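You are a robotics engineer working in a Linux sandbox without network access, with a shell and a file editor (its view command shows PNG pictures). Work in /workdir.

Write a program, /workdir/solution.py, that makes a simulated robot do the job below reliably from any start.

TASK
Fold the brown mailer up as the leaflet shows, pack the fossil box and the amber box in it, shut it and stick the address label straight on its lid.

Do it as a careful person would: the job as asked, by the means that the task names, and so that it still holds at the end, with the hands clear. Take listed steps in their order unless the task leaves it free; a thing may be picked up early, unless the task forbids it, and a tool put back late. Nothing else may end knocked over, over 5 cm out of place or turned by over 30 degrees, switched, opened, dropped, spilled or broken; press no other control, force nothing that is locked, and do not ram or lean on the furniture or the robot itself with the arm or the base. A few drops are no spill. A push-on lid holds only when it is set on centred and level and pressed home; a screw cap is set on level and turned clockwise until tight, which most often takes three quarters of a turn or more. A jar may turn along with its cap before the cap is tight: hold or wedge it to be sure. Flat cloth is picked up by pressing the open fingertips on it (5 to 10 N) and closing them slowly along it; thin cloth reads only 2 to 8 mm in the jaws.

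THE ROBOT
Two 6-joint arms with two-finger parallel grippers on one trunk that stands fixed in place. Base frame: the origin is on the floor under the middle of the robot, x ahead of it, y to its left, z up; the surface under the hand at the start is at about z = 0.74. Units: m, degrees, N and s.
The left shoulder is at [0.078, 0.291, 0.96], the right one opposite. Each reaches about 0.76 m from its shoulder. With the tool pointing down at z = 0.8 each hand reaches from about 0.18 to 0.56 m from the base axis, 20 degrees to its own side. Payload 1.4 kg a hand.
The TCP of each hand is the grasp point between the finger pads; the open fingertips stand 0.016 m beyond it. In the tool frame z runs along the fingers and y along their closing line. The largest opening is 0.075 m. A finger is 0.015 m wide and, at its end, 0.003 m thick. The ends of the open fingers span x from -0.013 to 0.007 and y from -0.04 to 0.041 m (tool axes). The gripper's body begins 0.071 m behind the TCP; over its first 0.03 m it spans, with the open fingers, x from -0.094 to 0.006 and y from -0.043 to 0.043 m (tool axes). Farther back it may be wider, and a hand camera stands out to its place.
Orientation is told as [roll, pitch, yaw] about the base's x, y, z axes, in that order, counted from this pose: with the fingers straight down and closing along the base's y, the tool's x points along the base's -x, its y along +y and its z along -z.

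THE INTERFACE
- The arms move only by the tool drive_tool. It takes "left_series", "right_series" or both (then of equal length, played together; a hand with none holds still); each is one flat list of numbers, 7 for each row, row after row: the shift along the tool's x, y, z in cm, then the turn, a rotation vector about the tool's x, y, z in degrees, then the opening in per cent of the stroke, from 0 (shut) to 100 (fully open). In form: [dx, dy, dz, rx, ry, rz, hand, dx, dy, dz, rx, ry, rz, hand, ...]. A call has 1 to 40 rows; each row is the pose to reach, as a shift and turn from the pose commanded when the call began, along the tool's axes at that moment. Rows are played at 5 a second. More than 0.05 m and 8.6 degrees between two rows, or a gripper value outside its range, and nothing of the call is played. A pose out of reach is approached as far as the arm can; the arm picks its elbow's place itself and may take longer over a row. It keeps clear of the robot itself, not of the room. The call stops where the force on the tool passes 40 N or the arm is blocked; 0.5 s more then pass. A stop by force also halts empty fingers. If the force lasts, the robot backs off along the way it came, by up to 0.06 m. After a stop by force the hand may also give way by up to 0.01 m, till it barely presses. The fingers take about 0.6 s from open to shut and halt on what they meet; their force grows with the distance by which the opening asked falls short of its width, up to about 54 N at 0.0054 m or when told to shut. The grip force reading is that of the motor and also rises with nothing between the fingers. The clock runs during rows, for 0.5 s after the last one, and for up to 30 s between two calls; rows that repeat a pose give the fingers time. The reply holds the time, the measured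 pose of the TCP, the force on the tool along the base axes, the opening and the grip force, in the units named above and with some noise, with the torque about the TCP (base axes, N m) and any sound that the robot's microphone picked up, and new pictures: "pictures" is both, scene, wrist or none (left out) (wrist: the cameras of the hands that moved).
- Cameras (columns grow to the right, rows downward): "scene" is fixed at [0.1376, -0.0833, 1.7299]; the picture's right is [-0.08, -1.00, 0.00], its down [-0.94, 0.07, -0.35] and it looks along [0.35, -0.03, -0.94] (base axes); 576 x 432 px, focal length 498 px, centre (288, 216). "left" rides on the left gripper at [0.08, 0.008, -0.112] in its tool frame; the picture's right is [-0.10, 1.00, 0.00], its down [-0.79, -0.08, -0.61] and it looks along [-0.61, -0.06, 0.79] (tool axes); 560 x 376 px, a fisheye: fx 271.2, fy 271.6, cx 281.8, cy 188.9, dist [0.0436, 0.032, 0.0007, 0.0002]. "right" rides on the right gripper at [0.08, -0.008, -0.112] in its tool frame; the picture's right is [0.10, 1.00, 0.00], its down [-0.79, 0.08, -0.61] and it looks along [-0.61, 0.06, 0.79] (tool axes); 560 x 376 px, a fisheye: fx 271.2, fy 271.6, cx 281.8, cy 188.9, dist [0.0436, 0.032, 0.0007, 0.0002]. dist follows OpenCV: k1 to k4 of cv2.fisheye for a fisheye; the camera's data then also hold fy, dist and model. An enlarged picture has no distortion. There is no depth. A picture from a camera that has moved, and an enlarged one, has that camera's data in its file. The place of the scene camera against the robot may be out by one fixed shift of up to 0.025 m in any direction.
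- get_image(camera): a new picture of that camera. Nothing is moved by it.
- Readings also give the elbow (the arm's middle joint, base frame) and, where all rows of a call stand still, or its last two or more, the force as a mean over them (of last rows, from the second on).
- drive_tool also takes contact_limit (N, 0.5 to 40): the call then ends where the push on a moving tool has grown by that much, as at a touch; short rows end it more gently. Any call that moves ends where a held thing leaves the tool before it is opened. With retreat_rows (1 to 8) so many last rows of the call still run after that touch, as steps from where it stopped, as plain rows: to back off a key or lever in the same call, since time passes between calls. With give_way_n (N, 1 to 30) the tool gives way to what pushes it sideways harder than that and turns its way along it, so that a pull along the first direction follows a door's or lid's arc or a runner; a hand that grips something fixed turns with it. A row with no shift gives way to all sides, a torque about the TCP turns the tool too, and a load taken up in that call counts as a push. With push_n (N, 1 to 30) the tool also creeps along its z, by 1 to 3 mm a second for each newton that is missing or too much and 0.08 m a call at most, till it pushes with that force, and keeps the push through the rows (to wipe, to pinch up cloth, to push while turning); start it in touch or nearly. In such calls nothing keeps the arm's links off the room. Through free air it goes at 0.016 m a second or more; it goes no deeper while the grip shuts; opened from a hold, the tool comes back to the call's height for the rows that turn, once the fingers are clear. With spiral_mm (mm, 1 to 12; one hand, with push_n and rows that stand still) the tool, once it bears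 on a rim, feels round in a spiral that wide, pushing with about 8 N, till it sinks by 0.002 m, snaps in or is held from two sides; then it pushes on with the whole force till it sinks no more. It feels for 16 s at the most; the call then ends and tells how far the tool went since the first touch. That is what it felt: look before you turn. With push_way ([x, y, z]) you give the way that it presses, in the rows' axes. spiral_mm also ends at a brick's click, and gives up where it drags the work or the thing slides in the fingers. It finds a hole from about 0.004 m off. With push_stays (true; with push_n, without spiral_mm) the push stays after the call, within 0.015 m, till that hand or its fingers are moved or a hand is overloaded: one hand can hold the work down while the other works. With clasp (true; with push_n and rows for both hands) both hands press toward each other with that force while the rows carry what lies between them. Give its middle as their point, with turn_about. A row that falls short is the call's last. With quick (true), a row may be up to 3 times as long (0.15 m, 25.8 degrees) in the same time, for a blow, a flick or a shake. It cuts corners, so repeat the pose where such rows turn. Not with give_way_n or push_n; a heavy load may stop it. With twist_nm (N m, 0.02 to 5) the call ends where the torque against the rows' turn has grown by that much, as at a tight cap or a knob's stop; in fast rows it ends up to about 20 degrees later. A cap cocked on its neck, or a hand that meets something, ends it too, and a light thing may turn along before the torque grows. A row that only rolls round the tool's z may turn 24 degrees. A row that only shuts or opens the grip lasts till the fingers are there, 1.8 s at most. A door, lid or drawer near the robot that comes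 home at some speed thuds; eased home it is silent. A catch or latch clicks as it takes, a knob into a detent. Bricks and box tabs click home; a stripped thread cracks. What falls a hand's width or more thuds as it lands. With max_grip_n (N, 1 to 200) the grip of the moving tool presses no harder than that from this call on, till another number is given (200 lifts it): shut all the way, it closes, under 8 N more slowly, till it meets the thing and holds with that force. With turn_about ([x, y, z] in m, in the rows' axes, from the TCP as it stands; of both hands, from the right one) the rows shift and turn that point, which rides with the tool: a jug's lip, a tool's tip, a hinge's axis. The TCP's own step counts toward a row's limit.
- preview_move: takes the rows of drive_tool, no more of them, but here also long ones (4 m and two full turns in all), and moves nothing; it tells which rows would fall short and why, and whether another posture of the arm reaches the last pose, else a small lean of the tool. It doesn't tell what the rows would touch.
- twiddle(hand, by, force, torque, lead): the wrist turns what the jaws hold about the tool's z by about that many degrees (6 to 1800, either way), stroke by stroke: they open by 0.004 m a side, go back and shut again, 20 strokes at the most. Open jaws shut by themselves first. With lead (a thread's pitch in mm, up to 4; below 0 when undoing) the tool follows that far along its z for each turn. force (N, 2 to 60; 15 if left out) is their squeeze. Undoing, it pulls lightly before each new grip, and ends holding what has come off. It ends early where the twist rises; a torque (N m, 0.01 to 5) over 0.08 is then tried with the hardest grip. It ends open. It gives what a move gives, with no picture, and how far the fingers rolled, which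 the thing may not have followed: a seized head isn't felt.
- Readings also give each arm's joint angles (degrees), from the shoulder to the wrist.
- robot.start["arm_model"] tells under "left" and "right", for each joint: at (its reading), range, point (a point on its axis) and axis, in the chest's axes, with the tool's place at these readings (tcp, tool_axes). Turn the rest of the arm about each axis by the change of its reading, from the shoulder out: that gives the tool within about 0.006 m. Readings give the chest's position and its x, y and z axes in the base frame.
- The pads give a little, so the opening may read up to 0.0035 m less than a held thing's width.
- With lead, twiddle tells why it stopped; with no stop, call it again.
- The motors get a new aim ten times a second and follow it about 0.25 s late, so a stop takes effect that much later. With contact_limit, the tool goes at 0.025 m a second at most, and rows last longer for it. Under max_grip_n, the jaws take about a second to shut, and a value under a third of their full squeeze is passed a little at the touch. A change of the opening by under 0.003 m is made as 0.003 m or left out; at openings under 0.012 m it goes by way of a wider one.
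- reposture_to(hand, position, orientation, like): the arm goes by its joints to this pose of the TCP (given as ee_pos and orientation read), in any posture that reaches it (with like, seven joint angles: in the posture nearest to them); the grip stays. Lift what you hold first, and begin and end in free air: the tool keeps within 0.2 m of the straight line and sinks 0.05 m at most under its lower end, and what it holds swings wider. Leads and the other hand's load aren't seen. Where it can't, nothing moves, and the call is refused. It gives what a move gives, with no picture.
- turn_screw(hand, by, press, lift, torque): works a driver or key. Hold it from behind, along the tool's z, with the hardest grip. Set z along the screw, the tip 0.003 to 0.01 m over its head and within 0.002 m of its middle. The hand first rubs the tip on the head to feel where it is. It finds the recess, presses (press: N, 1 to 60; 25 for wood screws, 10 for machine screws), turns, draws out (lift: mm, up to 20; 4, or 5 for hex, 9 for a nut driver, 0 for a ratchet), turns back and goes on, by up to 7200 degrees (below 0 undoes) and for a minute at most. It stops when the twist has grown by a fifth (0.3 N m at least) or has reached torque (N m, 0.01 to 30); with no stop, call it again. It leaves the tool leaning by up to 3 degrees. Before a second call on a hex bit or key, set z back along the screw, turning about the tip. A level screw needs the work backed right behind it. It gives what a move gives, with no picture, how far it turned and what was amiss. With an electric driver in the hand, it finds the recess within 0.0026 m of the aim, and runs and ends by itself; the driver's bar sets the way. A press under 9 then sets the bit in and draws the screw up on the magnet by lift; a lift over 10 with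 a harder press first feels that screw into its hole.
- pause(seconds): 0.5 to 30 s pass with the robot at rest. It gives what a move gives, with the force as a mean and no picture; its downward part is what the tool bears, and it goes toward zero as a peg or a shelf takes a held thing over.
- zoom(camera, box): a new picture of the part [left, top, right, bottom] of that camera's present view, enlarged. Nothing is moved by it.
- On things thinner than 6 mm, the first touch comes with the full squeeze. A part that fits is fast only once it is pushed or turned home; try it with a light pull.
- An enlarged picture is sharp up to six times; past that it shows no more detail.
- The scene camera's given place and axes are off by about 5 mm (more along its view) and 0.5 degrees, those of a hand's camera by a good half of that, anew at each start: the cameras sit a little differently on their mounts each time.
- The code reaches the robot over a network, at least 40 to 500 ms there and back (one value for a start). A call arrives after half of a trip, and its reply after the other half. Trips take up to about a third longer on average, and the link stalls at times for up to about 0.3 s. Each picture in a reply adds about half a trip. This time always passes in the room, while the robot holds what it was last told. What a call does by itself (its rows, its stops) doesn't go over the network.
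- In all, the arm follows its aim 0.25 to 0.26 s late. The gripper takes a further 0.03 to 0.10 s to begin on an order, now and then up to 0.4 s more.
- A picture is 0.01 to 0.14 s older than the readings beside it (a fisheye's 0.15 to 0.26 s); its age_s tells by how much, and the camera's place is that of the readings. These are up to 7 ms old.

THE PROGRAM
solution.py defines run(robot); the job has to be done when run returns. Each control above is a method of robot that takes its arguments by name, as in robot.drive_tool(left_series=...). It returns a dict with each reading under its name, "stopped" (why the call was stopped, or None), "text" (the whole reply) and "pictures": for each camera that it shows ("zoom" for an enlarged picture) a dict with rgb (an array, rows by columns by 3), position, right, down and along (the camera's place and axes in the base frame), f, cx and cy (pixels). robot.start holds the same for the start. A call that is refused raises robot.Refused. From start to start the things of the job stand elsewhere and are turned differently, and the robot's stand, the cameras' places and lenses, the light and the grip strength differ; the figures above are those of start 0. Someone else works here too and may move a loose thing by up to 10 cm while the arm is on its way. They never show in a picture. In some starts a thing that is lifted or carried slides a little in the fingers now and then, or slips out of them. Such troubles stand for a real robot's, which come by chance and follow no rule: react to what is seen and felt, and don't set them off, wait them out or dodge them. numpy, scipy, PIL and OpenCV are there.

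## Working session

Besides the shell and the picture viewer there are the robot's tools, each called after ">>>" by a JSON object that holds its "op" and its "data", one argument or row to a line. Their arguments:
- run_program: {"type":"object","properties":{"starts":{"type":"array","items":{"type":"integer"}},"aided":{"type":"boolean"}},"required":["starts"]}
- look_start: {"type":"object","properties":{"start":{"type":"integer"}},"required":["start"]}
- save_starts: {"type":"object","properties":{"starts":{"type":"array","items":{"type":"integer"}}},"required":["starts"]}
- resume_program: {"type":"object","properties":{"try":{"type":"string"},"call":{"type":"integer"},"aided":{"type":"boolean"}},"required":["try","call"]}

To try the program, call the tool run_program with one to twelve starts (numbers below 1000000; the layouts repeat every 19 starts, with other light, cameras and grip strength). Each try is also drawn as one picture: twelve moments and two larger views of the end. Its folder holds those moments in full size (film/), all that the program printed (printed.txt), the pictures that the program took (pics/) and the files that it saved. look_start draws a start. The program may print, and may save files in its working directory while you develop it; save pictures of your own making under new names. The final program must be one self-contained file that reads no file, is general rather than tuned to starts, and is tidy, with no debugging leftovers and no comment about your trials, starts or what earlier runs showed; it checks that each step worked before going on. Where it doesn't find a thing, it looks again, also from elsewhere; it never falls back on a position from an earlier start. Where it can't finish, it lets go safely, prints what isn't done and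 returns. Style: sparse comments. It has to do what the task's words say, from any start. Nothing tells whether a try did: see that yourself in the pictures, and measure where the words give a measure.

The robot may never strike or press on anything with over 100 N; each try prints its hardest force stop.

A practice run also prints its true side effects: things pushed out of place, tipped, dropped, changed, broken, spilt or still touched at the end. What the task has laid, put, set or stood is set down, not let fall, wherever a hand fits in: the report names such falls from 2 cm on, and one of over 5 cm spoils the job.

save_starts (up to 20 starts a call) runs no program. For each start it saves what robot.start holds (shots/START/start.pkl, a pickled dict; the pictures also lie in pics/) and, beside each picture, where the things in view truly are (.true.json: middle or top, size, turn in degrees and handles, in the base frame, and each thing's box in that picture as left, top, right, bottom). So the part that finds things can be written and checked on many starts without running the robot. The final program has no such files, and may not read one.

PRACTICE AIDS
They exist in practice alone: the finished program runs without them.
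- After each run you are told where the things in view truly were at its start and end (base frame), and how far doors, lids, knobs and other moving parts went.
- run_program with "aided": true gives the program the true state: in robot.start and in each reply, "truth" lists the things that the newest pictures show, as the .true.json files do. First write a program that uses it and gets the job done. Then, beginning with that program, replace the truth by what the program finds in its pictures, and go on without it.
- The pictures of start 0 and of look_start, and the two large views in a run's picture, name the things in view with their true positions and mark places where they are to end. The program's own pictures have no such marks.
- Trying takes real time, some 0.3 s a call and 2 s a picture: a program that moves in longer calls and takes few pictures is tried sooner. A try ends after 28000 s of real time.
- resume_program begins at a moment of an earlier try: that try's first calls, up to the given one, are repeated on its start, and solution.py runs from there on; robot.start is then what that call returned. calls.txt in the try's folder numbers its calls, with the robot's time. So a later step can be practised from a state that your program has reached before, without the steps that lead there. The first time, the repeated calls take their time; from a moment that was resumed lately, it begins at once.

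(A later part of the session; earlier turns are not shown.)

>>> {"op": "run_program", "data": {
  "starts": [227,221,22,210,211,226,200,228,229,230,231,232],
  "aided": true
}}

```text
start 227: the program ran to its end; ended at 1418 s after 503 calls; force stops 0; side effects: none; picture: runs/094_start227/film.png
truly, at the start (base frame, m): brown mailer middle [0.463, -0.018, 0.741], turned -79.0 degrees; fossil box middle [0.625, 0.304, 0.753], turned -72.0 degrees; brown mailer inside top [0.467, -0.017, 0.743], turned -79.0 degrees; amber box middle [0.534, 0.275, 0.753], turned -72.0 degrees; address label middle [0.51, -0.305, 0.815], turned -104.0 degrees; brown mailer right front ear middle [0.402, -0.138, 0.741], turned to -0.0 degrees (shut 90.0, open 0.0); brown mailer front wall middle [0.381, -0.034, 0.741], turned to 0.0 degrees (shut 90.0, open 0.0); brown mailer right outer wall middle [0.484, -0.132, 0.741], turned to -0.0 degrees (shut 90.0, open 0.0); brown mailer right wall top middle [0.49, -0.164, 0.741], turned to 0.0 degrees (shut 90.0, open 0.0); brown mailer left front ear middle [0.362, 0.071, 0.741], turned to -0.0 degrees (shut 90.0, open 0.0); brown mailer right inner wall middle [0.497, -0.196, 0.741], turned to 0.0 degrees (shut 90.0, open 0.0); brown mailer left outer wall middle [0.441, 0.095, 0.741], turned to -0.0 degrees (shut 90.0, open 0.0); brown mailer right back ear middle [0.563, -0.107, 0.741], turned to 0.0 degrees (shut 90.0, open 0.0); brown mailer back wall middle [0.545, -0.002, 0.741], turned to -0.0 degrees (shut 90.0, open 0.0); brown mailer left wall top middle [0.435, 0.128, 0.741], turned to 0.0 degrees (shut 90.0, open 0.0); brown mailer left inner wall middle [0.429, 0.159, 0.741], turned to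 0.0 degrees (shut 90.0, open 0.0)
truly, at the end (base frame, m): brown mailer middle [0.422, 0.058, 0.741], turned -59.0 degrees; address label middle [0.438, 0.048, 0.8], turned -59.0 degrees
truly, parts that move: brown mailer right front ear turns from 90 (shut) to 0 (open) degrees: -0 at the start, -0 to 149.5 on the way, 89.5 at the end; brown mailer front wall turns from 90 (shut) to 0 (open) degrees: 0 at the start, 0 to 95.9 on the way, 89.4 at the end; brown mailer right outer wall turns from 90 (shut) to 0 (open) degrees: -0 at the start, -0.1 to 90.5 on the way, 89.6 at the end; brown mailer right wall top turns from 90 (shut) to 0 (open) degrees: 0 at the start, -0.2 to 98.9 on the way, 80.9 at the end; brown mailer left front ear turns from 90 (shut) to 0 (open) degrees: -0 at the start, -1.8 to 148 on the way, 89.5 at the end; brown mailer right inner wall turns from 90 (shut) to 0 (open) degrees: 0 at the start, -4.1 to 113.6 on the way, 98.3 at the end; brown mailer left outer wall turns from 90 (shut) to 0 (open) degrees: -0 at the start, -0 to 90.4 on the way, 89.6 at the end; brown mailer right back ear turns from 90 (shut) to 0 (open) degrees: 0 at the start, -21.2 to 162.7 on the way, 89.5 at the end

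start 221: the program ran to its end; ended at 1462 s after 519 calls; force stops 0; side effects: none; picture: runs/094_start221/film.png
truly, at the start (base frame, m): brown mailer middle [0.475, -0.048, 0.741], turned -95.0 degrees; fossil box middle [0.562, 0.297, 0.753], turned -102.0 degrees; brown mailer inside top [0.479, -0.049, 0.743], turned -95.0 degrees; amber box middle [0.468, 0.318, 0.753], turned -102.0 degrees; address label middle [0.549, -0.262, 0.815], turned -97.0 degrees; brown mailer right inner wall middle [0.46, -0.228, 0.741], turned to 0.0 degrees (shut 90.0, open 0.0); swap tray middle [0.515, 0.307, 0.746], turned -102.0 degrees; brown mailer right wall top middle [0.463, -0.196, 0.741], turned to 0.0 degrees (shut 90.0, open 0.0); brown mailer right front ear middle [0.384, -0.147, 0.741], turned to -0.0 degrees (shut 90.0, open 0.0); brown mailer right outer wall middle [0.465, -0.163, 0.741], turned to -0.0 degrees (shut 90.0, open 0.0); label feeder middle [0.594, -0.268, 0.777], turned -97.0 degrees
truly, at the end (base frame, m): brown mailer middle [0.388, 0.019, 0.741], turned -59.0 degrees; address label middle [0.405, 0.004, 0.8], turned -60.0 degrees
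truly, parts that move: brown mailer right inner wall turns from 90 (shut) to 0 (open) degrees: 0 at the start, -4.3 to 113 on the way, 97.5 at the end; brown mailer right wall top turns from 90 (shut) to 0 (open) degrees: 0 at the start, 0 to 99.1 on the way, 81.7 at the end; brown mailer right front ear turns from 90 (shut) to 0 (open) degrees: -0 at the start, -2 to 144.1 on the way, 89.5 at the end; brown mailer right outer wall turns from 90 (shut) to 0 (open) degrees: -0 at the start, -0 to 90.4 on the way, 89.6 at the end; brown mailer left front ear turns from 90 (shut) to 0 (open) degrees: -0 at the start, -0 to 148.4 on the way, 89.5 at the end; brown mailer left wall top turns from 90 (shut) to 0 (open) degrees: 0 at the start, -0.2 to 98.9 on the way, 81.7 at the end; brown mailer left inner wall turns from 90 (shut) to 0 (open) degrees: 0 at the start, -2.4 to 110.6 on the way, 97.5 at the end; brown mailer left outer wall turns from 90 (shut) to 0 (open) degrees: -0 at the start, -0 to 90.5 on the way, 89.6 at the end

start 22: the program ran to its end; ended at 1330 s after 461 calls; force stops 0; side effects: none; picture: runs/094_start22/film.png
truly, at the start (base frame, m): brown mailer middle [0.395, -0.011, 0.741], turned -62.0 degrees; fossil box middle [0.474, 0.287, 0.753], turned 103.0 degrees; brown mailer inside top [0.399, -0.009, 0.743], turned -62.0 degrees; amber box middle [0.568, 0.308, 0.753], turned 103.0 degrees; address label middle [0.524, -0.32, 0.815], turned -125.0 degrees; brown mailer front wall middle [0.322, -0.05, 0.741], turned to 0.0 degrees (shut 90.0, open 0.0); brown mailer right front ear middle [0.372, -0.143, 0.741], turned to -0.0 degrees (shut 90.0, open 0.0); brown mailer left front ear middle [0.273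, 0.044, 0.741], turned to -0.0 degrees (shut 90.0, open 0.0); brown mailer right outer wall middle [0.449, -0.113, 0.741], turned to -0.0 degrees (shut 90.0, open 0.0); brown mailer right wall top middle [0.464, -0.142, 0.741], turned to 0.0 degrees (shut 90.0, open 0.0); brown mailer left outer wall middle [0.341, 0.091, 0.741], turned to -0.0 degrees (shut 90.0, open 0.0); brown mailer right inner wall middle [0.48, -0.171, 0.741], turned to 0.0 degrees (shut 90.0, open 0.0); brown mailer left wall top middle [0.326, 0.12, 0.741], turned to 0.0 degrees (shut 90.0, open 0.0); brown mailer back wall middle [0.469, 0.028, 0.741], turned to -0.0 degrees (shut 90.0, open 0.0); brown mailer left inner wall middle [0.311, 0.149, 0.741], turned to 0.0 degrees (shut 90.0, open 0.0); brown mailer right back ear middle [0.517, -0.067, 0.741], turned to 0.0 degrees (shut 90.0, open 0.0)
truly, at the end (base frame, m): brown mailer middle [0.415, 0.039, 0.741], turned -61.0 degrees; address label middle [0.43, 0.024, 0.8], turned -62.0 degrees; label feeder middle [0.561, -0.347, 0.777], turned -125.0 degrees; yellow t-shirt middle [0.656, -0.525, 0.785], its own corners (two of the hem, then the upper outer ends) [[0.654, -0.588, 0.747], [0.651, -0.536, 0.746], [0.752, -0.469, 0.746], [0.573, -0.574, 0.746]], the middle of its top edge [0.68, -0.472, 0.761], 16% lying open; washing trug middle [0.66, -0.527, 0.775], turned -90.0 degrees
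truly, parts that move: brown mailer front wall turns from 90 (shut) to 0 (open) degrees: 0 at the start, 0 to 98.8 on the way, 89.4 at the end; brown mailer right front ear turns from 90 (shut) to 0 (open) degrees: -0 at the start, -0 to 149.4 on the way, 89.5 at the end; brown mailer left front ear turns from 90 (shut) to 0 (open) degrees: -0 at the start, -1.4 to 148.3 on the way, 89.5 at the end; brown mailer right outer wall turns from 90 (shut) to 0 (open) degrees: -0 at the start, -0 to 90.4 on the way, 89.6 at the end; brown mailer right wall top turns from 90 (shut) to 0 (open) degrees: 0 at the start, -0.1 to 99.1 on the way, 80.7 at the end; brown mailer left outer wall turns from 90 (shut) to 0 (open) degrees: -0 at the start, -0 to 90.5 on the way, 89.6 at the end; brown mailer right inner wall turns from 90 (shut) to 0 (open) degrees: 0 at the start, -4.9 to 113.2 on the way, 98.5 at the end; brown mailer left wall top turns from 90 (shut) to 0 (open) degrees: 0 at the start, 0 to 98.6 on the way, 81.3 at the end

start 210: the program ran to its end; ended at 1528 s after 518 calls; force stops 0; side effects: none; picture: runs/094_start210/film.png
truly, at the start (base frame, m): brown mailer middle [0.402, 0.004, 0.741], turned -125.0 degrees; fossil box middle [0.434, 0.348, 0.753], turned 109.0 degrees; brown mailer inside top [0.405, 0.002, 0.743], turned -125.0 degrees; amber box middle [0.525, 0.379, 0.753], turned 109.0 degrees; address label middle [0.468, -0.306, 0.815], turned -56.0 degrees; brown mailer right outer wall middle [0.336, -0.09, 0.741], turned to -0.0 degrees (shut 90.0, open 0.0); brown mailer right wall top middle [0.317, -0.117, 0.741], turned to 0.0 degrees (shut 90.0, open 0.0); brown mailer right inner wall middle [0.298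, -0.143, 0.741], turned to 0.0 degrees (shut 90.0, open 0.0); brown mailer right front ear middle [0.274, -0.035, 0.741], turned to -0.0 degrees (shut 90.0, open 0.0); brown mailer right back ear middle [0.408, -0.13, 0.741], turned to 0.0 degrees (shut 90.0, open 0.0); brown mailer front wall middle [0.334, 0.052, 0.741], turned to 0.0 degrees (shut 90.0, open 0.0); brown mailer back wall middle [0.47, -0.044, 0.741], turned to -0.0 degrees (shut 90.0, open 0.0); brown mailer right lid wing middle [0.482, -0.17, 0.741], turned to 0.0 degrees (shut 90.0, open 0.0); brown mailer left front ear middle [0.396, 0.139, 0.741], turned to -0.0 degrees (shut 90.0, open 0.0); brown mailer lid middle [0.537, -0.091, 0.741], turned to -0.0 degrees (shut 90.0, open 0.0); label feeder middle [0.506, -0.281, 0.777], turned -56.0 degrees
truly, at the end (base frame, m): brown mailer middle [0.415, 0.012, 0.741], turned -61.0 degrees; address label middle [0.43, 0.008, 0.8], turned -58.0 degrees; swap tray middle [0.515, 0.387, 0.746], turned 117.0 degrees
truly, parts that move: brown mailer right outer wall turns from 90 (shut) to 0 (open) degrees: -0 at the start, -0 to 90.5 on the way, 89.6 at the end; brown mailer right wall top turns from 90 (shut) to 0 (open) degrees: 0 at the start, 0 to 98.4 on the way, 81.1 at the end; brown mailer right inner wall turns from 90 (shut) to 0 (open) degrees: 0 at the start, -4.8 to 109.7 on the way, 98.1 at the end; brown mailer right front ear turns from 90 (shut) to 0 (open) degrees: -0 at the start, -1.4 to 156.8 on the way, 89.5 at the end; brown mailer right back ear turns from 90 (shut) to 0 (open) degrees: 0 at the start, -20.1 to 151.6 on the way, 89.5 at the end; brown mailer front wall turns from 90 (shut) to 0 (open) degrees: 0 at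 the start, 0 to 97 on the way, 89.3 at the end; brown mailer back wall turns from 90 (shut) to 0 (open) degrees: -0 at the start, -0 to 145 on the way, 91.1 at the end; brown mailer right lid wing turns from 90 (shut) to 0 (open) degrees: 0 at the start, 0 to 153.7 on the way, 91.9 at the end

start 211: the program ran to its end; ended at 1427 s after 503 calls; force stops 0; side effects: none; picture: runs/094_start211/film.png
truly, at the start (base frame, m): brown mailer middle [0.372, 0.057, 0.741], turned -115.0 degrees; fossil box middle [0.441, 0.336, 0.753], turned -99.0 degrees; brown mailer inside top [0.376, 0.055, 0.743], turned -115.0 degrees; amber box middle [0.346, 0.351, 0.753], turned -99.0 degrees; address label middle [0.432, -0.24, 0.815], turned -81.0 degrees; brown mailer right front ear middle [0.253, -0.005, 0.741], turned to -0.0 degrees (shut 90.0, open 0.0); brown mailer right outer wall middle [0.324, -0.048, 0.741], turned to -0.0 degrees (shut 90.0, open 0.0); brown mailer right wall top middle [0.31, -0.078, 0.741], turned to 0.0 degrees (shut 90.0, open 0.0); brown mailer right inner wall middle [0.296, -0.107, 0.741], turned to 0.0 degrees (shut 90.0, open 0.0); brown mailer front wall middle [0.297, 0.092, 0.741], turned to 0.0 degrees (shut 90.0, open 0.0); brown mailer right back ear middle [0.402, -0.074, 0.741], turned to 0.0 degrees (shut 90.0, open 0.0); brown mailer left front ear middle [0.342, 0.187, 0.741], turned to -0.0 degrees (shut 90.0, open 0.0); swap tray middle [0.394, 0.343, 0.746], turned -99.0 degrees; brown mailer back wall middle [0.448, 0.021, 0.741], turned to -0.0 degrees (shut 90.0, open 0.0); brown mailer left wall top middle [0.435, 0.191, 0.741], turned to 0.0 degrees (shut 90.0, open 0.0); brown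 mailer left inner wall middle [0.448, 0.22, 0.741], turned to 0.0 degrees (shut 90.0, open 0.0)
truly, at the end (base frame, m): address label middle [0.422, 0.04, 0.8], turned -60.0 degrees; swap tray middle [0.394, 0.343, 0.746], turned -99.0 degrees
truly, parts that move: brown mailer right front ear turns from 90 (shut) to 0 (open) degrees: -0 at the start, -0 to 152.7 on the way, 89.5 at the end; brown mailer right outer wall turns from 90 (shut) to 0 (open) degrees: -0 at the start, -0 to 90.5 on the way, 89.6 at the end; brown mailer right wall top turns from 90 (shut) to 0 (open) degrees: 0 at the start, -0.1 to 99.1 on the way, 80.6 at the end; brown mailer right inner wall turns from 90 (shut) to 0 (open) degrees: 0 at the start, -1.6 to 112.6 on the way, 98.6 at the end; brown mailer front wall turns from 90 (shut) to 0 (open) degrees: 0 at the start, 0 to 94.5 on the way, 89.4 at the end; brown mailer right back ear turns from 90 (shut) to 0 (open) degrees: 0 at the start, -23.2 to 163.4 on the way, 89.5 at the end; brown mailer left front ear turns from 90 (shut) to 0 (open) degrees: -0 at the start, -1.6 to 152.7 on the way, 89.5 at the end; brown mailer back wall turns from 90 (shut) to 0 (open) degrees: -0 at the start, -0 to 146.2 on the way, 91 at the end

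start 226: the program ran to its end; ended at 1604 s after 562 calls; force stops 0; side effects: none; picture: runs/094_start226/film.png
truly, at the start (base frame, m): brown mailer middle [0.281, 0.047, 0.741], turned -60.0 degrees; fossil box middle [0.377, 0.338, 0.753], turned 96.0 degrees; brown mailer inside top [0.284, 0.049, 0.743], turned -60.0 degrees; amber box middle [0.473, 0.348, 0.753], turned 96.0 degrees; address label middle [0.411, -0.274, 0.815], turned -76.0 degrees; brown mailer right front ear middle [0.263, -0.086, 0.741], turned to -0.0 degrees (shut 90.0, open 0.0); brown mailer right outer wall middle [0.339, -0.053, 0.741], turned to -0.0 degrees (shut 90.0, open 0.0); brown mailer front wall middle [0.209, 0.005, 0.741], turned to 0.0 degrees (shut 90.0, open 0.0); brown mailer right wall top middle [0.355, -0.081, 0.741], turned to 0.0 degrees (shut 90.0, open 0.0); brown mailer right inner wall middle [0.371, -0.109, 0.741], turned to 0.0 degrees (shut 90.0, open 0.0); brown mailer right back ear middle [0.405, -0.003, 0.741], turned to 0.0 degrees (shut 90.0, open 0.0); brown mailer back wall middle [0.353, 0.089, 0.741], turned to -0.0 degrees (shut 90.0, open 0.0); brown mailer left back ear middle [0.299, 0.18, 0.741], turned to 0.0 degrees (shut 90.0, open 0.0); brown mailer left lid wing middle [0.376, 0.214, 0.741], turned to 0.0 degrees (shut 90.0, open 0.0); brown mailer left front ear middle [0.156, 0.098, 0.741], turned to -0.0 degrees (shut 90.0, open 0.0); brown mailer left outer wall middle [0.223, 0.147, 0.741], turned to -0.0 degrees (shut 90.0, open 0.0)
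truly, at the end (base frame, m): brown mailer middle [0.41, 0.077, 0.741], turned -56.0 degrees; address label middle [0.424, 0.06, 0.8], turned -55.0 degrees; swap tray middle [0.425, 0.343, 0.746], turned 96.0 degrees; yellow t-shirt middle [0.556, -0.525, 0.785], its own corners (two of the hem, then the upper outer ends) [[0.554, -0.588, 0.747], [0.551, -0.536, 0.746], [0.652, -0.469, 0.746], [0.473, -0.574, 0.746]], the middle of its top edge [0.58, -0.472, 0.761], 16% lying open; washing trug middle [0.56, -0.527, 0.775], turned -90.0 degrees; label feeder middle [0.455, -0.263, 0.777], turned -76.0 degrees
truly, parts that move: brown mailer right front ear turns from 90 (shut) to 0 (open) degrees: -0 at the start, -0 to 144.7 on the way, 89.5 at the end; brown mailer right outer wall turns from 90 (shut) to 0 (open) degrees: -0 at the start, -0 to 90.4 on the way, 89.6 at the end; brown mailer front wall turns from 90 (shut) to 0 (open) degrees: 0 at the start, 0 to 94.1 on the way, 89.4 at the end; brown mailer right wall top turns from 90 (shut) to 0 (open) degrees: 0 at the start, 0 to 99.2 on the way, 83.5 at the end; brown mailer right inner wall turns from 90 (shut) to 0 (open) degrees: 0 at the start, -3 to 113.3 on the way, 96 at the end; brown mailer right back ear turns from 90 (shut) to 0 (open) degrees: 0 at the start, -19.7 to 146 on the way, 89.5 at the end; brown mailer back wall turns from 90 (shut) to 0 (open) degrees: -0 at the start, -0 to 144.8 on the way, 91 at the end; brown mailer left back ear turns from 90 (shut) to 0 (open) degrees: 0 at the start, -19.7 to 148.5 on the way, 89.5 at the end
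creasing the back wall: the edge does not come up

start 200: the program ran to its end; ended at 1549 s after 513 calls; force stops 1, the hardest at 40 N; side effects: none; picture: runs/094_start200/film.png
truly, at the start (base frame, m): brown mailer middle [0.338, 0.067, 0.741], turned -110.0 degrees; fossil box middle [0.455, 0.383, 0.753], turned -79.0 degrees; brown mailer inside top [0.342, 0.065, 0.743], turned -110.0 degrees; amber box middle [0.361, 0.365, 0.753], turned -79.0 degrees; address label middle [0.397, -0.241, 0.815], turned -89.0 degrees; brown mailer right outer wall middle [0.299, -0.042, 0.741], turned to -0.0 degrees (shut 90.0, open 0.0); brown mailer right front ear middle [0.225, -0.005, 0.741], turned to -0.0 degrees (shut 90.0, open 0.0); brown mailer right wall top middle [0.288, -0.073, 0.741], turned to 0.0 degrees (shut 90.0, open 0.0); brown mailer left front ear middle [0.296, 0.194, 0.741], turned to -0.0 degrees (shut 90.0, open 0.0); brown mailer right inner wall middle [0.277, -0.103, 0.741], turned to 0.0 degrees (shut 90.0, open 0.0); brown mailer left inner wall middle [0.399, 0.237, 0.741], turned to 0.0 degrees (shut 90.0, open 0.0); brown mailer front wall middle [0.26, 0.095, 0.741], turned to 0.0 degrees (shut 90.0, open 0.0); brown mailer right back ear middle [0.379, -0.061, 0.741], turned to 0.0 degrees (shut 90.0, open 0.0); brown mailer left wall top middle [0.388, 0.206, 0.741], turned to 0.0 degrees (shut 90.0, open 0.0); brown mailer left outer wall middle [0.377, 0.176, 0.741], turned to -0.0 degrees (shut 90.0, open 0.0); swap tray middle [0.408, 0.374, 0.746], turned -79.0 degrees
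truly, at the end (base frame, m): address label middle [0.431, 0.056, 0.8], turned -62.0 degrees; swap tray middle [0.408, 0.374, 0.746], turned -79.0 degrees; yellow t-shirt middle [0.556, -0.475, 0.785], its own corners (two of the hem, then the upper outer ends) [[0.554, -0.538, 0.747], [0.551, -0.486, 0.746], [0.652, -0.419, 0.746], [0.473, -0.524, 0.746]], the middle of its top edge [0.58, -0.422, 0.761], 16% lying open; washing trug middle [0.56, -0.477, 0.775], turned -90.0 degrees
truly, parts that move: brown mailer right outer wall turns from 90 (shut) to 0 (open) degrees: -0 at the start, -0 to 90.4 on the way, 89.6 at the end; brown mailer right front ear turns from 90 (shut) to 0 (open) degrees: -0 at the start, -2.6 to 151.8 on the way, 89.5 at the end; brown mailer right wall top turns from 90 (shut) to 0 (open) degrees: 0 at the start, 0 to 99.1 on the way, 80.9 at the end; brown mailer left front ear turns from 90 (shut) to 0 (open) degrees: -0 at the start, -0 to 150.4 on the way, 89.5 at the end; brown mailer right inner wall turns from 90 (shut) to 0 (open) degrees: 0 at the start, -3.6 to 113.9 on the way, 98.3 at the end; brown mailer left inner wall turns from 90 (shut) to 0 (open) degrees: 0 at the start, -3.8 to 111.3 on the way, 98.6 at the end; brown mailer front wall turns from 90 (shut) to 0 (open) degrees: 0 at the start, 0 to 94.2 on the way, 89.4 at the end; brown mailer right back ear turns from 90 (shut) to 0 (open) degrees: 0 at the start, -22.9 to 150.8 on the way, 89.5 at the end

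start 228: the program ran to its end; ended at 1488 s after 522 calls; force stops 0; side effects: none; picture: runs/094_start228/film.png
truly, at the start (base frame, m): brown mailer middle [0.432, -0.033, 0.741], turned -110.0 degrees; fossil box middle [0.532, 0.252, 0.753], turned -103.0 degrees; brown mailer inside top [0.436, -0.034, 0.743], turned -110.0 degrees; amber box middle [0.438, 0.273, 0.753], turned -103.0 degrees; address label middle [0.471, -0.367, 0.815], turned -55.0 degrees; brown mailer right front ear middle [0.319, -0.105, 0.741], turned to -0.0 degrees (shut 90.0, open 0.0); brown mailer right wall top middle [0.383, -0.172, 0.741], turned to 0.0 degrees (shut 90.0, open 0.0); brown mailer right outer wall middle [0.394, -0.141, 0.741], turned to -0.0 degrees (shut 90.0, open 0.0); brown mailer right inner wall middle [0.372, -0.203, 0.741], turned to 0.0 degrees (shut 90.0, open 0.0); brown mailer front wall middle [0.354, -0.005, 0.741], turned to 0.0 degrees (shut 90.0, open 0.0); brown mailer right back ear middle [0.474, -0.16, 0.741], turned to 0.0 degrees (shut 90.0, open 0.0); brown mailer back wall middle [0.511, -0.061, 0.741], turned to -0.0 degrees (shut 90.0, open 0.0); brown mailer left front ear middle [0.39, 0.095, 0.741], turned to -0.0 degrees (shut 90.0, open 0.0); brown mailer right lid wing middle [0.557, -0.179, 0.741], turned to 0.0 degrees (shut 90.0, open 0.0); label feeder middle [0.508, -0.341, 0.777], turned -55.0 degrees; brown mailer left outer wall middle [0.471, 0.076, 0.741], turned to -0.0 degrees (shut 90.0, open 0.0)
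truly, at the end (base frame, m): brown mailer middle [0.386, -0.032, 0.741], turned -61.0 degrees; address label middle [0.396, -0.048, 0.8], turned -60.0 degrees; label feeder middle [0.508, -0.341, 0.777], turned -55.0 degrees
truly, parts that move: brown mailer right front ear turns from 90 (shut) to 0 (open) degrees: -0 at the start, -0 to 144.9 on the way, 89.5 at the end; brown mailer right wall top turns from 90 (shut) to 0 (open) degrees: 0 at the start, -0.3 to 99 on the way, 81 at the end; brown mailer right outer wall turns from 90 (shut) to 0 (open) degrees: -0 at the start, -0 to 90.4 on the way, 89.6 at the end; brown mailer right inner wall turns from 90 (shut) to 0 (open) degrees: 0 at the start, -4.5 to 112.5 on the way, 98.2 at the end; brown mailer front wall turns from 90 (shut) to 0 (open) degrees: 0 at the start, 0 to 98.8 on the way, 89.4 at the end; brown mailer right back ear turns from 90 (shut) to 0 (open) degrees: 0 at the start, -21.2 to 154.7 on the way, 89.5 at the end; brown mailer back wall turns from 90 (shut) to 0 (open) degrees: -0 at the start, -0 to 145.4 on the way, 91.1 at the end; brown mailer left front ear turns from 90 (shut) to 0 (open) degrees: -0 at the start, -1.4 to 146.3 on the way, 89.5 at the end
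packing the fossil box: the fingers hold 0.0 mm

start 229: the program ran to its end; ended at 1492 s after 508 calls; force stops 0; side effects: none; picture: runs/094_start229/film.png
truly, at the start (base frame, m): brown mailer middle [0.402, 0.004, 0.741], turned -125.0 degrees; fossil box middle [0.434, 0.348, 0.753], turned 109.0 degrees; brown mailer inside top [0.405, 0.002, 0.743], turned -125.0 degrees; amber box middle [0.525, 0.379, 0.753], turned 109.0 degrees; address label middle [0.468, -0.306, 0.815], turned -56.0 degrees; brown mailer right front ear middle [0.274, -0.035, 0.741], turned to -0.0 degrees (shut 90.0, open 0.0); brown mailer right outer wall middle [0.336, -0.09, 0.741], turned to -0.0 degrees (shut 90.0, open 0.0); brown mailer right wall top middle [0.317, -0.117, 0.741], turned to 0.0 degrees (shut 90.0, open 0.0); brown mailer left front ear middle [0.396, 0.139, 0.741], turned to -0.0 degrees (shut 90.0, open 0.0); brown mailer right inner wall middle [0.298, -0.143, 0.741], turned to 0.0 degrees (shut 90.0, open 0.0); brown mailer front wall middle [0.334, 0.052, 0.741], turned to 0.0 degrees (shut 90.0, open 0.0); brown mailer left outer wall middle [0.469, 0.099, 0.741], turned to -0.0 degrees (shut 90.0, open 0.0); brown mailer left wall top middle [0.487, 0.126, 0.741], turned to 0.0 degrees (shut 90.0, open 0.0); brown mailer right back ear middle [0.408, -0.13, 0.741], turned to 0.0 degrees (shut 90.0, open 0.0); brown mailer left inner wall middle [0.506, 0.152, 0.741], turned to 0.0 degrees (shut 90.0, open 0.0); brown mailer back wall middle [0.47, -0.044, 0.741], turned to -0.0 degrees (shut 90.0, open 0.0)
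truly, at the end (base frame, m): brown mailer middle [0.271, 0.509, 0.741], turned 29.0 degrees; fossil box middle [0.294, 0.535, 0.751], turned -62.0 degrees; brown mailer inside top [0.269, 0.512, 0.743], turned 29.0 degrees; amber box middle [0.24, 0.501, 0.751], turned -59.0 degrees; address label middle [0.468, -0.306, 0.815], turned -56.0 degrees; brown mailer tuck flap middle [0.27, 0.511, 0.901], turned to 77.8 degrees (shut 90.0, open 0.0); brown mailer lid middle [0.252, 0.545, 0.851], turned to 14.4 degrees (shut 90.0, open 0.0); brown mailer left lid wing middle [0.197, 0.491, 0.846], turned to 92.0 degrees (shut 90.0, open 0.0); brown mailer right lid wing middle [0.327, 0.562, 0.846], turned to 90.6 degrees (shut 90.0, open 0.0); brown mailer left wall top middle [0.199, 0.469, 0.801], turned to 80.4 degrees (shut 90.0, open 0.0); brown mailer back wall middle [0.245, 0.556, 0.771], turned to 90.0 degrees (shut 90.0, open 0.0); brown mailer left outer wall middle [0.196, 0.468, 0.771], turned to 89.6 degrees (shut 90.0, open 0.0); brown mailer right wall top middle [0.344, 0.549, 0.801], turned to 80.6 degrees (shut 90.0, open 0.0); brown mailer front wall middle [0.297, 0.462, 0.771], turned to 90.0 degrees (shut 90.0, open 0.0); brown mailer right inner wall middle [0.341, 0.547, 0.773], turned to 98.6 degrees (shut 90.0, open 0.0); brown mailer right outer wall middle [0.347, 0.55, 0.771], turned to 89.6 degrees (shut 90.0, open 0.0)
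truly, parts that move: brown mailer right front ear turns from 90 (shut) to 0 (open) degrees: -0 at the start, -1.4 to 150.5 on the way, 89.5 at the end; brown mailer right outer wall turns from 90 (shut) to 0 (open) degrees: -0 at the start, -0 to 90.5 on the way, 89.6 at the end; brown mailer right wall top turns from 90 (shut) to 0 (open) degrees: 0 at the start, 0 to 99.2 on the way, 80.6 at the end; brown mailer left front ear turns from 90 (shut) to 0 (open) degrees: -0 at the start, -0 to 145.4 on the way, 89.5 at the end; brown mailer right inner wall turns from 90 (shut) to 0 (open) degrees: 0 at the start, -3.4 to 112.2 on the way, 98.6 at the end; brown mailer front wall turns from 90 (shut) to 0 (open) degrees: 0 at the start, 0 to 95.3 on the way, 90 at the end; brown mailer left outer wall turns from 90 (shut) to 0 (open) degrees: -0 at the start, -0 to 90.4 on the way, 89.6 at the end; brown mailer left wall top turns from 90 (shut) to 0 (open) degrees: 0 at the start, -0.2 to 99.1 on the way, 80.4 at the end
packing the fossil box: the fingers hold 0.3 mm
shutting the lid: the shut mailer is not to be seen
shutting the lid: the mailer is not where it was
shutting the lid: the mailer is not where it was

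start 230: the program ran to its end; ended at 1505 s after 531 calls; force stops 1, the hardest at 40 N; side effects: none; picture: runs/094_start230/film.png
truly, at the start (base frame, m): brown mailer middle [0.372, 0.057, 0.741], turned -115.0 degrees; fossil box middle [0.441, 0.336, 0.753], turned -99.0 degrees; brown mailer inside top [0.376, 0.055, 0.743], turned -115.0 degrees; amber box middle [0.346, 0.351, 0.753], turned -99.0 degrees; address label middle [0.432, -0.24, 0.815], turned -81.0 degrees; brown mailer right front ear middle [0.253, -0.005, 0.741], turned to -0.0 degrees (shut 90.0, open 0.0); brown mailer right outer wall middle [0.324, -0.048, 0.741], turned to -0.0 degrees (shut 90.0, open 0.0); brown mailer right wall top middle [0.31, -0.078, 0.741], turned to 0.0 degrees (shut 90.0, open 0.0); brown mailer right inner wall middle [0.296, -0.107, 0.741], turned to 0.0 degrees (shut 90.0, open 0.0); brown mailer left front ear middle [0.342, 0.187, 0.741], turned to -0.0 degrees (shut 90.0, open 0.0); brown mailer front wall middle [0.297, 0.092, 0.741], turned to 0.0 degrees (shut 90.0, open 0.0); brown mailer right back ear middle [0.402, -0.074, 0.741], turned to 0.0 degrees (shut 90.0, open 0.0); brown mailer left outer wall middle [0.421, 0.161, 0.741], turned to -0.0 degrees (shut 90.0, open 0.0); brown mailer left wall top middle [0.435, 0.191, 0.741], turned to 0.0 degrees (shut 90.0, open 0.0); brown mailer left inner wall middle [0.448, 0.22, 0.741], turned to 0.0 degrees (shut 90.0, open 0.0); swap tray middle [0.394, 0.343, 0.746], turned -99.0 degrees
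truly, at the end (base frame, m): brown mailer middle [0.415, 0.052, 0.741], turned -61.0 degrees; address label middle [0.429, 0.042, 0.8], turned -61.0 degrees; swap tray middle [0.393, 0.344, 0.746], turned -99.0 degrees; yellow t-shirt middle [0.606, -0.475, 0.785], its own corners (two of the hem, then the upper outer ends) [[0.604, -0.538, 0.747], [0.601, -0.486, 0.746], [0.702, -0.419, 0.746], [0.523, -0.524, 0.746]], the middle of its top edge [0.63, -0.422, 0.761], 16% lying open
truly, parts that move: brown mailer right front ear turns from 90 (shut) to 0 (open) degrees: -0 at the start, -0 to 145.2 on the way, 89.5 at the end; brown mailer right outer wall turns from 90 (shut) to 0 (open) degrees: -0 at the start, -0 to 90.5 on the way, 89.6 at the end; brown mailer right wall top turns from 90 (shut) to 0 (open) degrees: 0 at the start, -0.2 to 99 on the way, 81.2 at the end; brown mailer right inner wall turns from 90 (shut) to 0 (open) degrees: 0 at the start, -4.2 to 112.1 on the way, 98 at the end; brown mailer left front ear turns from 90 (shut) to 0 (open) degrees: -0 at the start, -3.5 to 149.3 on the way, 89.5 at the end; brown mailer front wall turns from 90 (shut) to 0 (open) degrees: 0 at the start, 0 to 95.3 on the way, 89.4 at the end; brown mailer right back ear turns from 90 (shut) to 0 (open) degrees: 0 at the start, -22.8 to 160.7 on the way, 89.5 at the end; brown mailer left outer wall turns from 90 (shut) to 0 (open) degrees: -0 at the start, -0 to 90.4 on the way, 89.6 at the end

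start 231: the program ran to its end; ended at 1427 s after 478 calls; force stops 0; side effects: none; picture: runs/094_start231/film.png
truly, at the start (base frame, m): brown mailer middle [0.395, -0.011, 0.741], turned -62.0 degrees; fossil box middle [0.474, 0.287, 0.753], turned 103.0 degrees; brown mailer inside top [0.399, -0.009, 0.743], turned -62.0 degrees; amber box middle [0.568, 0.308, 0.753], turned 103.0 degrees; address label middle [0.524, -0.32, 0.815], turned -125.0 degrees; brown mailer left inner wall middle [0.311, 0.149, 0.741], turned to 0.0 degrees (shut 90.0, open 0.0); brown mailer left back ear middle [0.418, 0.121, 0.741], turned to 0.0 degrees (shut 90.0, open 0.0); brown mailer left wall top middle [0.326, 0.12, 0.741], turned to 0.0 degrees (shut 90.0, open 0.0); brown mailer left outer wall middle [0.341, 0.091, 0.741], turned to -0.0 degrees (shut 90.0, open 0.0); brown mailer left lid wing middle [0.497, 0.151, 0.741], turned to 0.0 degrees (shut 90.0, open 0.0); brown mailer right front ear middle [0.372, -0.143, 0.741], turned to -0.0 degrees (shut 90.0, open 0.0); brown mailer front wall middle [0.322, -0.05, 0.741], turned to 0.0 degrees (shut 90.0, open 0.0); swap tray middle [0.521, 0.297, 0.746], turned 103.0 degrees; brown mailer left front ear middle [0.273, 0.044, 0.741], turned to -0.0 degrees (shut 90.0, open 0.0); brown mailer back wall middle [0.469, 0.028, 0.741], turned to -0.0 degrees (shut 90.0, open 0.0); brown mailer right outer wall middle [0.449, -0.113, 0.741], turned to -0.0 degrees (shut 90.0, open 0.0)
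truly, at the end (base frame, m): brown mailer middle [0.414, 0.041, 0.741], turned -61.0 degrees; address label middle [0.431, 0.028, 0.8], turned -62.0 degrees
truly, parts that move: brown mailer left inner wall turns from 90 (shut) to 0 (open) degrees: 0 at the start, -4 to 111.2 on the way, 97.1 at the end; brown mailer left back ear turns from 90 (shut) to 0 (open) degrees: 0 at the start, -26.3 to 153.7 on the way, 89.5 at the end; brown mailer left wall top turns from 90 (shut) to 0 (open) degrees: 0 at the start, 0 to 99 on the way, 82.2 at the end; brown mailer left outer wall turns from 90 (shut) to 0 (open) degrees: -0 at the start, -0 to 90.5 on the way, 89.6 at the end; brown mailer left lid wing turns from 90 (shut) to 0 (open) degrees: 0 at the start, -0.7 to 156.3 on the way, 93.6 at the end; brown mailer right front ear turns from 90 (shut) to 0 (open) degrees: -0 at the start, -0 to 144.7 on the way, 89.5 at the end; brown mailer front wall turns from 90 (shut) to 0 (open) degrees: 0 at the start, 0 to 94.8 on the way, 89.4 at the end; brown mailer left front ear turns from 90 (shut) to 0 (open) degrees: -0 at the start, -1.6 to 151.5 on the way, 89.5 at the end
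packing the amber box: the fingers hold 0.0 mm
packing the amber box: the fingers hold 0.0 mm

start 232: the program ran to its end; ended at 1390 s after 487 calls; force stops 0; side effects: none; picture: runs/094_start232/film.png
truly, at the start (base frame, m): brown mailer middle [0.25, 0.08, 0.741], turned -114.0 degrees; fossil box middle [0.328, 0.365, 0.753], turned 96.0 degrees; brown mailer inside top [0.254, 0.078, 0.743], turned -114.0 degrees; amber box middle [0.423, 0.376, 0.753], turned 96.0 degrees; address label middle [0.345, -0.302, 0.815], turned -98.0 degrees; brown mailer right back ear middle [0.281, -0.051, 0.741], turned to 0.0 degrees (shut 90.0, open 0.0); brown mailer right outer wall middle [0.203, -0.026, 0.741], turned to -0.0 degrees (shut 90.0, open 0.0); brown mailer back wall middle [0.326, 0.045, 0.741], turned to -0.0 degrees (shut 90.0, open 0.0); brown mailer right wall top middle [0.189, -0.056, 0.741], turned to 0.0 degrees (shut 90.0, open 0.0); brown mailer right lid wing middle [0.362, -0.076, 0.741], turned to 0.0 degrees (shut 90.0, open 0.0); brown mailer right inner wall middle [0.176, -0.085, 0.741], turned to 0.0 degrees (shut 90.0, open 0.0); brown mailer lid middle [0.401, 0.012, 0.741], turned to -0.0 degrees (shut 90.0, open 0.0); brown mailer right front ear middle [0.132, 0.017, 0.741], turned to -0.0 degrees (shut 90.0, open 0.0); brown mailer front wall middle [0.174, 0.114, 0.741], turned to 0.0 degrees (shut 90.0, open 0.0); brown mailer left inner wall middle [0.324, 0.244, 0.741], turned to 0.0 degrees (shut 90.0, open 0.0); brown mailer left wall top middle [0.311, 0.215, 0.741], turned to 0.0 degrees (shut 90.0, open 0.0)
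truly, at the end (base frame, m): brown mailer middle [0.394, -0.003, 0.741], turned -59.0 degrees; address label middle [0.414, -0.015, 0.8], turned -60.0 degrees; swap tray middle [0.375, 0.37, 0.746], turned 96.0 degrees; label feeder middle [0.39, -0.308, 0.777], turned -98.0 degrees; yellow t-shirt middle [0.556, -0.475, 0.785], its own corners (two of the hem, then the upper outer ends) [[0.554, -0.538, 0.747], [0.551, -0.486, 0.746], [0.652, -0.419, 0.746], [0.473, -0.524, 0.746]], the middle of its top edge [0.58, -0.422, 0.761], 16% lying open; washing trug middle [0.56, -0.477, 0.775], turned -90.0 degrees
truly, parts that move: brown mailer right back ear turns from 90 (shut) to 0 (open) degrees: 0 at the start, -21.9 to 151.1 on the way, 89.5 at the end; brown mailer right outer wall turns from 90 (shut) to 0 (open) degrees: -0 at the start, -0 to 90.4 on the way, 89.6 at the end; brown mailer back wall turns from 90 (shut) to 0 (open) degrees: -0 at the start, -0 to 145.7 on the way, 91 at the end; brown mailer right wall top turns from 90 (shut) to 0 (open) degrees: 0 at the start, -3.6 to 99.2 on the way, 81.6 at the end; brown mailer right lid wing turns from 90 (shut) to 0 (open) degrees: 0 at the start, 0 to 156.5 on the way, 93.6 at the end; brown mailer right inner wall turns from 90 (shut) to 0 (open) degrees: 0 at the start, -4.6 to 112.3 on the way, 97.6 at the end; brown mailer lid turns from 90 (shut) to 0 (open) degrees: -0 at the start, -7.9 to 91.5 on the way, 91.5 at the end; brown mailer right front ear turns from 90 (shut) to 0 (open) degrees: -0 at the start, -1.4 to 145.6 on the way, 89.5 at the end
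```

```bash
cd /workdir; grep -E "ALL DONE|END" runs/094*/log.txt; ls; wc -l vis.py core.py job.py dev.py
```

```text
runs/094_start200/log.txt:* ALL DONE 512 1548.6
runs/094_start210/log.txt:* ALL DONE 517 1527.6
runs/094_start211/log.txt:* ALL DONE 502 1426.7
runs/094_start22/log.txt:* ALL DONE 460 1330.2
runs/094_start221/log.txt:* ALL DONE 518 1462.0
runs/094_start226/log.txt:* ALL DONE 561 1603.3
runs/094_start227/log.txt:* ALL DONE 502 1417.5
runs/094_start228/log.txt:* ALL DONE 521 1488.1
runs/094_start229/log.txt:* END 507 Unfinished('shutting the lid') [('rest', 1089), ('shut_lid', 1001), ('attempt', 1081), ('attempt', 636)]
runs/094_start230/log.txt:* ALL DONE 530 1504.4
runs/094_start231/log.txt:* ALL DONE 477 1427.1
runs/094_start232/log.txt:* ALL DONE 486 1389.9
core.py
dev.py
dry.py
ed.py
flt.sh
job.py
lg.sh
log.txt
mk.py
mk.sh
mont.py
old
pics
runs
shots
show.sh
solution.py
start0
sum.sh
tmp
vis.py
  301 vis.py
  287 core.py
  433 job.py
   82 dev.py
 1103 total
```

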